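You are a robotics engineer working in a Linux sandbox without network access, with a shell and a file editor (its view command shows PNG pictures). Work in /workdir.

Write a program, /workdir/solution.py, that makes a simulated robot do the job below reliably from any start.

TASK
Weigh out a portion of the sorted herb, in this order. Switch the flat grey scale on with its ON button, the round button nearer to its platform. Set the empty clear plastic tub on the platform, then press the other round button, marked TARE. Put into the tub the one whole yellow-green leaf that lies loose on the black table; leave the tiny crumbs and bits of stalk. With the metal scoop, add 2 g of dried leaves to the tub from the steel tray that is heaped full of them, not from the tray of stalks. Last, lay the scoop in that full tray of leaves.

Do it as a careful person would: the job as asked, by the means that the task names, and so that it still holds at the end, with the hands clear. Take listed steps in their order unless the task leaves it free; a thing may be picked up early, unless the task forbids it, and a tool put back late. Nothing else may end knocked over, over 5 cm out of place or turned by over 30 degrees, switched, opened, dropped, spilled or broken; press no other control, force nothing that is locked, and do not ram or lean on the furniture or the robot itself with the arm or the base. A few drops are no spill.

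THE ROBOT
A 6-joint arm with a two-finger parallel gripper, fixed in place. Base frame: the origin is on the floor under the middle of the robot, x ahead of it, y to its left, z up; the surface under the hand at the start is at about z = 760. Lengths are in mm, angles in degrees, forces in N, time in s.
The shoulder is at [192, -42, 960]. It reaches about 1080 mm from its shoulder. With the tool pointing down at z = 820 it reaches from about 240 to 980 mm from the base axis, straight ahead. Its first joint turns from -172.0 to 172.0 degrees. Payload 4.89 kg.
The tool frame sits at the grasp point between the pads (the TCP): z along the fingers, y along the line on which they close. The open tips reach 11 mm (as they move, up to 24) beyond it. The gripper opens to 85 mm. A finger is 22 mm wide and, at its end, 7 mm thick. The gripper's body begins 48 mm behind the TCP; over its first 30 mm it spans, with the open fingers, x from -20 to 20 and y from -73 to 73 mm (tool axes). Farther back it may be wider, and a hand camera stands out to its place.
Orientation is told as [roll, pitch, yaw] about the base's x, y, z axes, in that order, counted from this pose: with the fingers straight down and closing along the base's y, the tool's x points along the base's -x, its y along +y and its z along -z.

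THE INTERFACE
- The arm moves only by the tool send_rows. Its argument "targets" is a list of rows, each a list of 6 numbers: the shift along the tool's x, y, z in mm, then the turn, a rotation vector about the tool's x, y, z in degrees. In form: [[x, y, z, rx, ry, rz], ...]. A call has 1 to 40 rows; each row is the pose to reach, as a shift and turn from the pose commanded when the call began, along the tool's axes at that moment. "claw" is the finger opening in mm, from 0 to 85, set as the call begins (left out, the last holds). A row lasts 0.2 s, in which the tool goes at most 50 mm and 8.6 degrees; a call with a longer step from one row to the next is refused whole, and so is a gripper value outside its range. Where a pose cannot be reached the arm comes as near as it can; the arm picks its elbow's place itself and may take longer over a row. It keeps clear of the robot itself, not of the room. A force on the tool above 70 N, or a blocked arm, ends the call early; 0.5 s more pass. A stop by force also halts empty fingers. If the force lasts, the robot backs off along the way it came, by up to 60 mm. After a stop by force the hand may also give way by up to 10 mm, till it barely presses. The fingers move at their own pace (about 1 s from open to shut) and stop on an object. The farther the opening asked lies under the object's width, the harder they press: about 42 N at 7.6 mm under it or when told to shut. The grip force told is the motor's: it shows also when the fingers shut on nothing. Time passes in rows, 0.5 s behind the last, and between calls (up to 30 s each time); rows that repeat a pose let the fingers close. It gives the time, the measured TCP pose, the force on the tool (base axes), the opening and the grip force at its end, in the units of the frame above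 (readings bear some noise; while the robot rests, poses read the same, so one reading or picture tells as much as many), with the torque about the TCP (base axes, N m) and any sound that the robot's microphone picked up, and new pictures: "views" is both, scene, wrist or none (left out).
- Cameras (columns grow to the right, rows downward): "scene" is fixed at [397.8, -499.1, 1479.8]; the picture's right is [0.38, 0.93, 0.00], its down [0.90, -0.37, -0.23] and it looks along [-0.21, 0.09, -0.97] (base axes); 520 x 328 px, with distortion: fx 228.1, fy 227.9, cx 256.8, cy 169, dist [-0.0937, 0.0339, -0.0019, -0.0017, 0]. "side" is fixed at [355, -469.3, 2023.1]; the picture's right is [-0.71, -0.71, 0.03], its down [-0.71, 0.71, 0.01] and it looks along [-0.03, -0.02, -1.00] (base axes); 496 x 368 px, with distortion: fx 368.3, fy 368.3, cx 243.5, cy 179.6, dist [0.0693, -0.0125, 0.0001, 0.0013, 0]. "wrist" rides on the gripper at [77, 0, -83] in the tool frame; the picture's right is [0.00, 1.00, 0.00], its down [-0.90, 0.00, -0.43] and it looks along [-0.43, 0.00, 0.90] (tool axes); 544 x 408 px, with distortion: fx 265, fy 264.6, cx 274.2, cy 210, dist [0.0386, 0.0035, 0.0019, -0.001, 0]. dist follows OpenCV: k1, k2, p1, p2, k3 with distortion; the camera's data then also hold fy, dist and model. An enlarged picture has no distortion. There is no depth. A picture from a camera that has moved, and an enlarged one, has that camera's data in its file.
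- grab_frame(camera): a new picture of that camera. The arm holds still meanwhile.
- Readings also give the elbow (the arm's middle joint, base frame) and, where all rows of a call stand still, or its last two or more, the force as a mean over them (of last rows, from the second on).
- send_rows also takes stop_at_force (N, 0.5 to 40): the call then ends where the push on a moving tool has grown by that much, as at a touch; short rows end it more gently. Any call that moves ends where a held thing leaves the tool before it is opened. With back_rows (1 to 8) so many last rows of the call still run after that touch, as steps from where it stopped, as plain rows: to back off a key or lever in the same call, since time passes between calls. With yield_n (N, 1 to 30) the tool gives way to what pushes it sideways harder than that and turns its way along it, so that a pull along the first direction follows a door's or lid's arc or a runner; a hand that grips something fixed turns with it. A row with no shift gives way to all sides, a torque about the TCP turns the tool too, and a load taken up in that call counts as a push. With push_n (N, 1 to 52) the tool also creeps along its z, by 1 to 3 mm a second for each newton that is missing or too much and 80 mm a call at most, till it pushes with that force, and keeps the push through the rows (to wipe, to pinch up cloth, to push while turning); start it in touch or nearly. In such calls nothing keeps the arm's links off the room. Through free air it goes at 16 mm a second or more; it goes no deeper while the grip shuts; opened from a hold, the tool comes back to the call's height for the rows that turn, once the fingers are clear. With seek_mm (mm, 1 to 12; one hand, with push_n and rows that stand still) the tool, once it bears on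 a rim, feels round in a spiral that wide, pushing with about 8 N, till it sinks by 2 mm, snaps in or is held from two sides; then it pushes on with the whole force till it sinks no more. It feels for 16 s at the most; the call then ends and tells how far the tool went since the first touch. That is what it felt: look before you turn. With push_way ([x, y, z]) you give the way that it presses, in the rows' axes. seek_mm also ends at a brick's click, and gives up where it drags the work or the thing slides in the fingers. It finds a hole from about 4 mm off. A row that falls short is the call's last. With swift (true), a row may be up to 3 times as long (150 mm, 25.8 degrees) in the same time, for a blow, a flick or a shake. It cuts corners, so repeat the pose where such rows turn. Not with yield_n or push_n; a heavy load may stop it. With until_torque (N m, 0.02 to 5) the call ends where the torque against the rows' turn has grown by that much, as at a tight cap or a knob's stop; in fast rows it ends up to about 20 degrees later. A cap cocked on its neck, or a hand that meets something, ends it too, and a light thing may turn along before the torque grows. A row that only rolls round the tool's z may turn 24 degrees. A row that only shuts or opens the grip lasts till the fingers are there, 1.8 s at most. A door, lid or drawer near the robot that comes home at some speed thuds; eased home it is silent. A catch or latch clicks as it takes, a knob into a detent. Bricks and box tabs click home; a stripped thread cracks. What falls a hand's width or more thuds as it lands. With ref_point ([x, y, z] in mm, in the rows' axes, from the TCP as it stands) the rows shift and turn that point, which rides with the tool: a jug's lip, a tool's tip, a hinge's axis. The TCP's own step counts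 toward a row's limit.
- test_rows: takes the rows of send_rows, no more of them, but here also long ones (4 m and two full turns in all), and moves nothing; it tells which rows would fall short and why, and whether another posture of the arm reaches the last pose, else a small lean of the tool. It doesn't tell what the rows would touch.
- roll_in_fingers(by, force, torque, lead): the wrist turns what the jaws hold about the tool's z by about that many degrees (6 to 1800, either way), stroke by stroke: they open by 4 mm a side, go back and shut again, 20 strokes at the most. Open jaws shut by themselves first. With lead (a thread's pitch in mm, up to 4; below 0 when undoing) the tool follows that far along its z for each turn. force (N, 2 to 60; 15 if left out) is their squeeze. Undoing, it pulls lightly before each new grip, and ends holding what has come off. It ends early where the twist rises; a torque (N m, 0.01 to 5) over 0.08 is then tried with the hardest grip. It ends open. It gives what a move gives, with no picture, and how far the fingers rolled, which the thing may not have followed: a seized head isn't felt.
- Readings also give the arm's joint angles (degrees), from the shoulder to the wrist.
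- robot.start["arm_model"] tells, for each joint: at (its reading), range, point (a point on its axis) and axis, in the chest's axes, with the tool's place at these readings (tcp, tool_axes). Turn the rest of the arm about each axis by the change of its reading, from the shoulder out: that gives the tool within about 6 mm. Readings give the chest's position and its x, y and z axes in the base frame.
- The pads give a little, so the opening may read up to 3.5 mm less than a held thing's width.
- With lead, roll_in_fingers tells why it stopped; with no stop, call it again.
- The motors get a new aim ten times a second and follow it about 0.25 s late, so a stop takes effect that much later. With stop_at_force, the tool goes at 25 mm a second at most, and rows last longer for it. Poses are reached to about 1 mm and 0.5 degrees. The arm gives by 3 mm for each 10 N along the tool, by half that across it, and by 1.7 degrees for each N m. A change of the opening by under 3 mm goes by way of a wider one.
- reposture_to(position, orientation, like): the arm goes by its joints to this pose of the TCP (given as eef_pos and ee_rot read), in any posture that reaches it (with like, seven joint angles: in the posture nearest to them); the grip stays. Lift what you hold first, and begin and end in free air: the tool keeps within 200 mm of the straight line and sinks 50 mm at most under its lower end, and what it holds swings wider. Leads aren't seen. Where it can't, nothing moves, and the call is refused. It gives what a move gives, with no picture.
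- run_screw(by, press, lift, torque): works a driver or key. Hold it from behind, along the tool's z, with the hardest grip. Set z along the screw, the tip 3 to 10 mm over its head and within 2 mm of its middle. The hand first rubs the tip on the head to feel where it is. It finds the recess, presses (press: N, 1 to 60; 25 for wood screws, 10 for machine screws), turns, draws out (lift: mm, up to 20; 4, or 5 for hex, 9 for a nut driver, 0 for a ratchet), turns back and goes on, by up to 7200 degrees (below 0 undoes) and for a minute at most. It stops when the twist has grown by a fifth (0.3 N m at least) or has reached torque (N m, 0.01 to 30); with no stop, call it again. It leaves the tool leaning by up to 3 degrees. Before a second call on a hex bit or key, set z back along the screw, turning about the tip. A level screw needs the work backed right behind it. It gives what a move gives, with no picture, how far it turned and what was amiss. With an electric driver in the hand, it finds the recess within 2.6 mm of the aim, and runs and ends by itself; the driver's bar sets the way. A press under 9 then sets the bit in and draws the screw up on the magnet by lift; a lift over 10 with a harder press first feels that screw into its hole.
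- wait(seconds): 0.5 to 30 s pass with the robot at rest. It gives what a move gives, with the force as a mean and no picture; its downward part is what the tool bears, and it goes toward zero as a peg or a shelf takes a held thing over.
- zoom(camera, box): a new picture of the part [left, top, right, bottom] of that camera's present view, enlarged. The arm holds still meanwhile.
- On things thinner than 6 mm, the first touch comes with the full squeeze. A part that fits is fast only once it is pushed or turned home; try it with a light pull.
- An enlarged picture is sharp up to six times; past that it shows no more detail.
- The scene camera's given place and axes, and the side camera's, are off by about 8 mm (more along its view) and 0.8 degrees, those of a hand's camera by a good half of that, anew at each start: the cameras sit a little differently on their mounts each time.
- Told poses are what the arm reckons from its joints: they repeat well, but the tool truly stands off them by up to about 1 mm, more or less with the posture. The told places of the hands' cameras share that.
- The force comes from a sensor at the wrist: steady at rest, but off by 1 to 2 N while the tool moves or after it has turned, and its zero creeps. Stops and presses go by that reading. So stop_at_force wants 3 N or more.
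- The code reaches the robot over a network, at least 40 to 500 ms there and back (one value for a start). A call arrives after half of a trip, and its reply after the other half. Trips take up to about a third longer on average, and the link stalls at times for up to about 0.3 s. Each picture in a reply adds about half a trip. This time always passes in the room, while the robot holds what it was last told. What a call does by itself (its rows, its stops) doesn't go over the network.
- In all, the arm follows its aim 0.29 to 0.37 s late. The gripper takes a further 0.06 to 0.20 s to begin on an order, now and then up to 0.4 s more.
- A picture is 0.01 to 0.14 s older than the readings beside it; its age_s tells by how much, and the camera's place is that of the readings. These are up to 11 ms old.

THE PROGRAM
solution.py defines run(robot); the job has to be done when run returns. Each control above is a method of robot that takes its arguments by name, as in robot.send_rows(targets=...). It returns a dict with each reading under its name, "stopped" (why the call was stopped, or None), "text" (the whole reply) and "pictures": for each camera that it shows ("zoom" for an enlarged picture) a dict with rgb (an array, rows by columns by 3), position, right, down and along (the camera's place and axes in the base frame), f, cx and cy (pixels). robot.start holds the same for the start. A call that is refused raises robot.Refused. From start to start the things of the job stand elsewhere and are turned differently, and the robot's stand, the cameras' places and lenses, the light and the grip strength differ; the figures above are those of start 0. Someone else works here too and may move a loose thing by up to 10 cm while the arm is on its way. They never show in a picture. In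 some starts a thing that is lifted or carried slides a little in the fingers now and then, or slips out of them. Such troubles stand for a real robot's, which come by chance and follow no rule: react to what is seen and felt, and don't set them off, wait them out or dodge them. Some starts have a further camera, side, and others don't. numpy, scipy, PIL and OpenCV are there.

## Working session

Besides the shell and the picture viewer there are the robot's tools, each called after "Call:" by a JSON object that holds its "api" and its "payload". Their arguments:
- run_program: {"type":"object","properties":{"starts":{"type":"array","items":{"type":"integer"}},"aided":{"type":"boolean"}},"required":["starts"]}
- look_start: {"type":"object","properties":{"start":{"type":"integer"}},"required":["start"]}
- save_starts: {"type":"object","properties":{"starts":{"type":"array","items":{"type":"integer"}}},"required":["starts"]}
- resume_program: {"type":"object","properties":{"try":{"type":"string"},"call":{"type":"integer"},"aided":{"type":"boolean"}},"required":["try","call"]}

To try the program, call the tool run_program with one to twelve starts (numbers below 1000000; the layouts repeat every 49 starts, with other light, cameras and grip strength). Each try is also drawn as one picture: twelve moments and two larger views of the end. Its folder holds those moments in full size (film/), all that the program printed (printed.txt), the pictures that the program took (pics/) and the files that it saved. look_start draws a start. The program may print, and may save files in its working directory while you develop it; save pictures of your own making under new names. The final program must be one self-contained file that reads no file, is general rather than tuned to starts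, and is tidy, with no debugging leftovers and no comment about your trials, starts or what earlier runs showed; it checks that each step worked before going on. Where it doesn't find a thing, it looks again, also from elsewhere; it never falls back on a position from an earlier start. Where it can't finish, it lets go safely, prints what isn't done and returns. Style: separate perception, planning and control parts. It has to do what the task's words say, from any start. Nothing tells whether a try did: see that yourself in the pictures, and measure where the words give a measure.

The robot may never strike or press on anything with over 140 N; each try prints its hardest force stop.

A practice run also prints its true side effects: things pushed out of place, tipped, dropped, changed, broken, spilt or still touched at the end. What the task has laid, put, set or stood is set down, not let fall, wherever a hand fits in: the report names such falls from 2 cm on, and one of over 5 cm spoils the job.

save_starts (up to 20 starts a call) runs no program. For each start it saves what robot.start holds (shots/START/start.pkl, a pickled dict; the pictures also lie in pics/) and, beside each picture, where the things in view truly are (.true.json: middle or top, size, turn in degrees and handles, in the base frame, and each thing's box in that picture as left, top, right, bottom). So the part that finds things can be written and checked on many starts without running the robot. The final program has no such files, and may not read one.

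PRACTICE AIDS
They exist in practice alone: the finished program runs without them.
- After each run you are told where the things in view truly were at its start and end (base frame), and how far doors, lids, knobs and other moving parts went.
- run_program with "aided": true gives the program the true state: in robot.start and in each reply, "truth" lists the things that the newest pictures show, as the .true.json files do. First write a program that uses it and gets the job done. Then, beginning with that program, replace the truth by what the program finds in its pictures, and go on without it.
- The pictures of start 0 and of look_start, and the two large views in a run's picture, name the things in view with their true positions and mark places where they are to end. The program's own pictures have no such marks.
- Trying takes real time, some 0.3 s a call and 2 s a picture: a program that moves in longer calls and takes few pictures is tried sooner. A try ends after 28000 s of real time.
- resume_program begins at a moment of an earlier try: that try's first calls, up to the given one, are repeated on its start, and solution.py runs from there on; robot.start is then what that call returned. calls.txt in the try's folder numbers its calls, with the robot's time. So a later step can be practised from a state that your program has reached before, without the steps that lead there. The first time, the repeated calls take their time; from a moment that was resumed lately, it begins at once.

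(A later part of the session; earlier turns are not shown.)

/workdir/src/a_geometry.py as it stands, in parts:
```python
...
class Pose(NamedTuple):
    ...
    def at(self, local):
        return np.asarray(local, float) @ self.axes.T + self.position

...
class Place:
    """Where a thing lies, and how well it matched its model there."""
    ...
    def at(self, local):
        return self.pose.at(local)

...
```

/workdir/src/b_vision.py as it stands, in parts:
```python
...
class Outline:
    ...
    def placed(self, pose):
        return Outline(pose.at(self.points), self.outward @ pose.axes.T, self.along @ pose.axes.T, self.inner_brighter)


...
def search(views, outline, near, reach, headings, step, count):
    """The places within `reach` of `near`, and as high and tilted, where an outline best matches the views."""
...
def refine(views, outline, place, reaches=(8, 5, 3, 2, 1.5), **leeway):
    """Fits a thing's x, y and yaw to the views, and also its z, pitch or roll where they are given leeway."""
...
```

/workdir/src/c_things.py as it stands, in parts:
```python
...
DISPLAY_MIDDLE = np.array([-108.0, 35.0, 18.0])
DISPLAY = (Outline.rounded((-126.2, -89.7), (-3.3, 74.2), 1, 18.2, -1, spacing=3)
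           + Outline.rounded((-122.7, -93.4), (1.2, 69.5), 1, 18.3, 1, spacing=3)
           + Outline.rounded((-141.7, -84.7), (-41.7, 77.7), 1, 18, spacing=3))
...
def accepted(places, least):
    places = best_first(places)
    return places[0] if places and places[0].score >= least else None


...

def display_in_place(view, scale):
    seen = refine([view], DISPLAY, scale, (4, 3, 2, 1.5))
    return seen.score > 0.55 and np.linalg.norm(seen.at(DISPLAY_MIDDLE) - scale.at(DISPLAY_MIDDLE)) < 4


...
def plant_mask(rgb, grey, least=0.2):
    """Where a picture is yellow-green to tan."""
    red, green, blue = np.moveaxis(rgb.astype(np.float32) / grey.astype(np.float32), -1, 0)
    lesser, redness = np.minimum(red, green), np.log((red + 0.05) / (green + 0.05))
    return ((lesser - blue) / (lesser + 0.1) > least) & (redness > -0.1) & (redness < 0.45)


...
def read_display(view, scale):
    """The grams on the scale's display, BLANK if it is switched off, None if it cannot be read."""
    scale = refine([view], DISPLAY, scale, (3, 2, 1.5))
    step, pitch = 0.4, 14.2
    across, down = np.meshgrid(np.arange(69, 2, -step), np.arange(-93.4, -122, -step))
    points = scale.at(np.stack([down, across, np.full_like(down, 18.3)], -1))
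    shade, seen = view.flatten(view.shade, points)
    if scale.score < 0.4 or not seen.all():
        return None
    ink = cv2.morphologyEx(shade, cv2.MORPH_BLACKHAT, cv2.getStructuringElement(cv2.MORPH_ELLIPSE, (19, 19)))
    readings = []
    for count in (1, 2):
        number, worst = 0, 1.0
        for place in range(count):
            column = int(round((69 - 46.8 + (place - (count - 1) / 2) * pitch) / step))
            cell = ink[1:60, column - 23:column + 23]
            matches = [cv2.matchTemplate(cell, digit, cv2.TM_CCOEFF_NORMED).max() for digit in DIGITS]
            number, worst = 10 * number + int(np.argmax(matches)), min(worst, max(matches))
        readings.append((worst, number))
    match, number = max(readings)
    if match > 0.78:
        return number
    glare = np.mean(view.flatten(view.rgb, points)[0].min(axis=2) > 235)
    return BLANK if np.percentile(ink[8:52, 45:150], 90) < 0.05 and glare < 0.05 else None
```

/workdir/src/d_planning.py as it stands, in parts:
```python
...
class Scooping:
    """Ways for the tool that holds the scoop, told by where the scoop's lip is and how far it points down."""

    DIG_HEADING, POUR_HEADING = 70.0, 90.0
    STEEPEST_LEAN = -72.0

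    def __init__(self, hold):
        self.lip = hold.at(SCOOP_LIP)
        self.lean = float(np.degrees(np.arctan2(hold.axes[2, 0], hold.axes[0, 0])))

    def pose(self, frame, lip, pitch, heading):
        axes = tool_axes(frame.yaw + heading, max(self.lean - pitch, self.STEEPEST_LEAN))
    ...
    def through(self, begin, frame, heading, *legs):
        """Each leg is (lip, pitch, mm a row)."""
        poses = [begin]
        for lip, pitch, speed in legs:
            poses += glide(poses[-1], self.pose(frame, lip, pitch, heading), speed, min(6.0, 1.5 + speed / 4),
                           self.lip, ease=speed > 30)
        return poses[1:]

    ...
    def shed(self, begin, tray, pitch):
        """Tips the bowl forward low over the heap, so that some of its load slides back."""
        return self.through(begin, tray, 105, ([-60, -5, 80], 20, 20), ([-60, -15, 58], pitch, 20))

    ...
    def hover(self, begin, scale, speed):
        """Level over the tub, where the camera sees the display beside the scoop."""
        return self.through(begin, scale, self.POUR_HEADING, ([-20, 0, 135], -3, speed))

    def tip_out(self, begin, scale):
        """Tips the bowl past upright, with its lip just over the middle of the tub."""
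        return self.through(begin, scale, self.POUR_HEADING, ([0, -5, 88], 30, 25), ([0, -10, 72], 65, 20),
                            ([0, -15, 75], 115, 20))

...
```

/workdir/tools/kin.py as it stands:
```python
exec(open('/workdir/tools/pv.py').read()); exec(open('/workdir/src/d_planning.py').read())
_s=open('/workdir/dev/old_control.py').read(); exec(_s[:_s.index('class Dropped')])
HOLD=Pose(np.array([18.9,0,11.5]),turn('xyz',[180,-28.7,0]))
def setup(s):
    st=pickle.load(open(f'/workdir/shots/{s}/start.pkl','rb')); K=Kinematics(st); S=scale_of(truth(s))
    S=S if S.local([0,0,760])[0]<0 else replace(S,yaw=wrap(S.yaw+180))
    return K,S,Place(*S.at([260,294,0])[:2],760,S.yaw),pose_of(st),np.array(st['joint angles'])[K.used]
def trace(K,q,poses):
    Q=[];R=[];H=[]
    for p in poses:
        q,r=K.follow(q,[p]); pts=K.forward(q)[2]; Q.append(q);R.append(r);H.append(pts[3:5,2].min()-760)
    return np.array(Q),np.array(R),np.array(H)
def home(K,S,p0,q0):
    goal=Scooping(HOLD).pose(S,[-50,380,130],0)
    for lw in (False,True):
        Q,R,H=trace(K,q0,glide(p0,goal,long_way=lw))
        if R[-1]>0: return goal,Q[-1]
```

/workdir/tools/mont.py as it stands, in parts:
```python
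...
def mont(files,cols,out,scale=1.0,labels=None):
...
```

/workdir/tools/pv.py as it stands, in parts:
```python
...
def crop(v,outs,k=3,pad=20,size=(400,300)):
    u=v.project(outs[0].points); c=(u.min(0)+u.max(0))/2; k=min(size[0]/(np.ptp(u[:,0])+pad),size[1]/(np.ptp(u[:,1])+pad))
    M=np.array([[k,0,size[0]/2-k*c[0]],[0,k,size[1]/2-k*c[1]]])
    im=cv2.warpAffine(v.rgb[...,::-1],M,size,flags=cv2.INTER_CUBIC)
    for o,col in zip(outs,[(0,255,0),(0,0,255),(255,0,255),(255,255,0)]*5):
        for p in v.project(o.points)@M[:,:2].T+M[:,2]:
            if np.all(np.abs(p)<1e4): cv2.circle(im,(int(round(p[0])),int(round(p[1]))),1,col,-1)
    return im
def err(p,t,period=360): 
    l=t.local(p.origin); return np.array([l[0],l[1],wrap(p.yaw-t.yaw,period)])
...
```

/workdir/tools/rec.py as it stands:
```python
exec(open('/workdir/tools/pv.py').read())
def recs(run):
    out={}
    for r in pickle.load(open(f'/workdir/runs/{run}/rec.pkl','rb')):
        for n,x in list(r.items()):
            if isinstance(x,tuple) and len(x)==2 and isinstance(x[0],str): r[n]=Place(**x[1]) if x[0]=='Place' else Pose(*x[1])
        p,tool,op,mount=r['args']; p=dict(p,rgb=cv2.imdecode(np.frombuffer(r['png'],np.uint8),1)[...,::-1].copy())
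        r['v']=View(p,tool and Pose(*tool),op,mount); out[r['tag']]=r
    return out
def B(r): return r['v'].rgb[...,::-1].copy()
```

```bash
cd /workdir && sed -i 's/return self.through(begin, tray, 105, (\[-60, -5, 80\], 20, 20), (\[-60, -15, 58\], pitch, 20))/return self.through(begin, tray, 95, ([-95, -5, 80], 20, 20), ([-95, -15, 58], pitch, 20))/' src/d_planning.py && python3 tools/t_kin3.py | sed 's/dig([^|]*| //g'
cat > tools/t_rd2.py <<'EOF'
exec(open('/workdir/tools/rec.py').read())
ims=[]
for run,t in (('020_start35','c_zoom'),('020_start35','c2_zoom'),('020_start35','c3_zoom'),('020_start0','c4_zoom')):
    r=recs(run)[t]; v=r['v']; p=refine([v],DISPLAY,r['scale'],(3,2,1.5)); print(p.score,err(p,r['scale']))
    ims.append(crop(v,[DISPLAY.placed(p.pose),DISPLAY.placed(r['scale'].pose)],size=(350,450)))
mont(ims,4,'/workdir/view/a.png')
EOF
python3 tools/t_rd2.py
```

```text
lean 40 [83.9 -0.  96.8]
show r41 h275 e48 y153 dq6 | shed60 r36 h335 e38 y71 dq6 | shed75 r36 h337 e38 y131 dq6 | shed85 r35 h337 e38 y175 dq6 | hover r-1 h326 e2 y-61 dq19 | tip r9 h186 e20 y-37 dq11 | back r14 h223 e66 y-50 dq9 | lay r-1 h200 e1 y24 dq8
lean 32 [96.6 -0.  84.2]
show r33 h295 e49 y168 dq6 | shed60 r40 h352 e42 y81 dq6 | shed75 r37 h348 e43 y148 dq6 | shed85 r27 h321 e43 y188 dq6 | hover r25 h344 e27 y-45 dq8 | tip r9 h192 e34 y-53 dq10 | back r15 h229 e71 y-67 dq9 | lay r25 h230 e27 y29 dq7
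lean 55 [ 56.   -0.  115.2]
show r44 h236 e46 y120 dq6 | shed60 r24 h300 e26 y50 dq7 | shed75 r24 h304 e26 y104 dq6 | shed85 r24 h304 e26 y141 dq7 | hover r-147 h289 e-49 y-62 dq21 | tip r-99 h247 e-97 y-39 dq18 | back r-98 h281 e-96 y-56 dq7 | lay r-147 h135 e-86 y16 dq13
0.615677084767015 [ 1.3 -2.1 -1. ]
0.32085193947164947 [-0.  -1.  -0.3]
0.5344780947216261 [ 0.7 -3.1 -1.6]
0.7438747356690045 [-1.5  2.   0.5]
```

View /workdir/view/a.png

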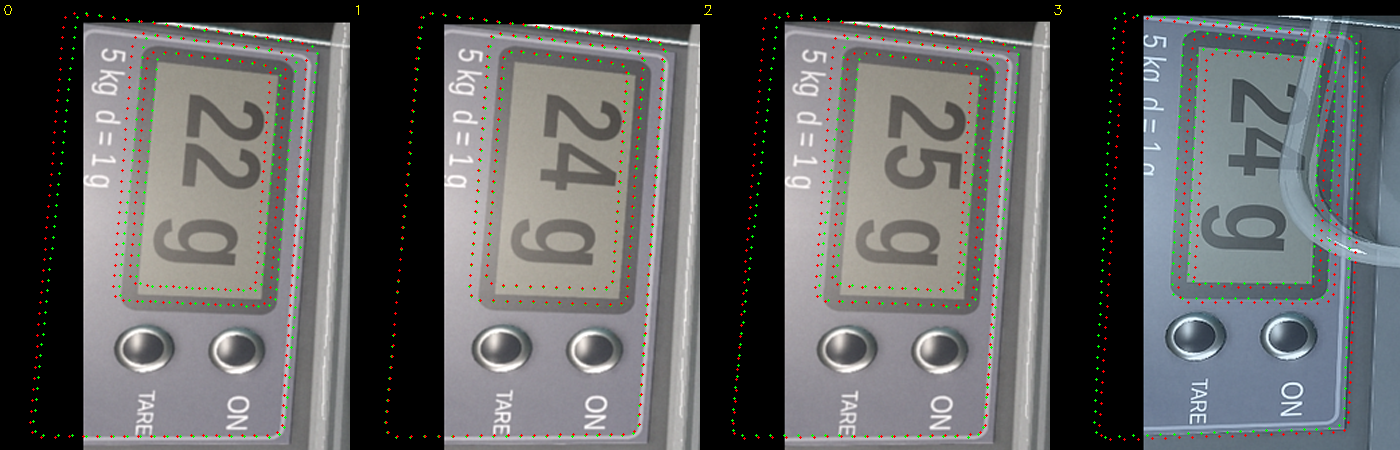

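```bash
cd /workdir && python3 - <<'EOF'
def sub(f,a,b,n=1):
    s=open(f).read(); assert a in s,(f,a); open(f,'w').write(s.replace(a,b,n))
f='src/d_planning.py'
sub(f,'DIG_HEADING, POUR_HEADING = 70.0, 90.0','DIG_HEADING, POUR_HEADING = 70.0, 97.0')
sub(f,'self.through(begin, scale, self.POUR_HEADING, ([-20, 0, 135], -3, speed))','self.through(begin, scale, 62, ([5, 5, 135], -3, speed))')
sub(f,'''self.through(begin, scale, self.POUR_HEADING, ([0, -5, 88], 30, 25), ([0, -10, 72], 65, 20),
                            ([0, -15, 75], 115, 20))''','''self.through(begin, scale, self.POUR_HEADING, ([0, -5, 88], 35, 20), ([0, -10, 72], 65, 20),
                            ([0, -15, 75], 115, 20))''')
f='src/c_things.py'
sub(f,'''def display_in_place(view, scale):
    seen = refine([view], DISPLAY, scale, (4, 3, 2, 1.5))
    return seen.score > 0.55 and np.linalg.norm(seen.at(DISPLAY_MIDDLE) - scale.at(DISPLAY_MIDDLE)) < 4
''','''def find_display(view, scale):
    """The scale's place as its display alone shows it, within a few mm of the known one."""
    rough, = search([view], DISPLAY, scale, 9, [scale.yaw], 1.0, 1)
    return accepted([refine([view], DISPLAY, place, (3, 2, 1.5)) for place in (rough, scale)], 0.5)


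def display_in_place(view, scale):
    seen = find_display(view, scale)
    return bool(seen) and np.linalg.norm(seen.at(DISPLAY_MIDDLE) - scale.at(DISPLAY_MIDDLE)) < 5
''')
sub(f,'''    scale = refine([view], DISPLAY, scale, (3, 2, 1.5))
    step, pitch''','''    scale = find_display(view, scale)
    if scale is None:
        return None
    step, pitch''')
sub(f,'if scale.score < 0.4 or not seen.all():','if not seen.all():')
EOF
python3 tools/t_kin3.py | sed 's/dig([^|]*| //g; s/shed[^|]*| //g'; cat > tools/t_rd.py <<'EOF'
exec(open('/workdir/tools/rec.py').read())
for run in sorted(glob.glob('/workdir/runs/020*/rec.pkl')):
    t0=time.time(); R=recs(run.split('/')[-2]); print(run.split('/')[-2],[(r['shown'],read_display(r['v'],r['scale']),round((find_display(r['v'],r['scale']) or Place(0,0)).score,2)) for t,r in R.items() if t.endswith('zoom')],round(time.time()-t0,1))
EOF
python3 tools/t_rd.py
```

```text
lean 40 [83.9 -0.  96.8]
show r41 h275 e48 y153 dq6 | hover r50 h326 e52 y-61 dq5 | tip r12 h176 e49 y-33 dq11 | back r17 h213 e65 y-46 dq10 | lay r29 h200 e62 y24 dq7
lean 32 [96.6 -0.  84.2]
show r33 h295 e49 y168 dq6 | hover r55 h344 e57 y-46 dq5 | tip r13 h183 e55 y-49 dq11 | back r18 h220 e71 y-63 dq10 | lay r31 h230 e65 y29 dq7
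lean 55 [ 56.   -0.  115.2]
show r44 h236 e46 y120 dq6 | hover r39 h288 e41 y-62 dq5 | tip r23 h236 e34 y-35 dq9 | back r29 h271 e52 y-52 dq9 | lay r24 h135 e55 y16 dq11
020_start0 [(22, 22, 0.79), (23, 23, 0.8), (24, 24, 0.8), (None, None, 0.74), (None, None, 0.74), (None, None, 0.74), (19, 19, 0.79)] 1.2
020_start17 [(0, 0, 0.74), (0, 0, 0.74), (0, 0, 0.74), (2, 2, 0.74), (2, 2, 0.74), (3, 3, 0.74)] 1.0
020_start19 [(0, 0, 0.79), (2, 2, 0.79), (3, 3, 0.79)] 0.4
020_start22 [(0, 0, 0.82), (0, 0, 0.82), (2, 2, 0.82), (3, 3, 0.82)] 0.6
020_start26 [(0, 0, 0.8), (0, 0, 0.81), (0, 0, 0.81), (0, 0, 0.81), (None, None, 0.75), (None, None, 0.75), (None, None, 0.75)] 1.1
020_start3 [(22, 22, 0.79), (23, 23, 0.79), (24, 24, 0.8), (24, 24, 0.79), (25, 25, 0.79)] 0.7
020_start35 [(22, 22, 0.79), (22, 22, 0.8), (23, 23, 0.79), (None, 24, 0.79), (None, 25, 0.79), (26, 26, 0.79)] 0.8
```

```bash
cd /workdir && cat > tools/t_fs.py <<'EOF'
exec(open('/workdir/tools/rec.py').read())
ims=[]
for s in (0,3,19,35,17,22):
    r=recs(f'020_start{s}')['laid']; v=r['v']; im=B(r); m=plant_mask(cv2.GaussianBlur(v.rgb,(0,0),1),r['grey'],0.2)
    x=v.rgb.astype(np.float32)/r['grey']; bl=np.clip(x[...,2]-np.clip(np.minimum(x[...,0],x[...,1])-x[...,2],0,None)*2.0,0,None)*r['grey'][2]
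    ims+=[im[60:360,130:420],cv2.cvtColor(np.clip(bl*1.5,0,255).astype(np.uint8),cv2.COLOR_GRAY2BGR)[60:360,130:420]]
mont(ims,6,'/workdir/view/a.png')
EOF
python3 tools/t_fs.py
```

```text
(no output)
```

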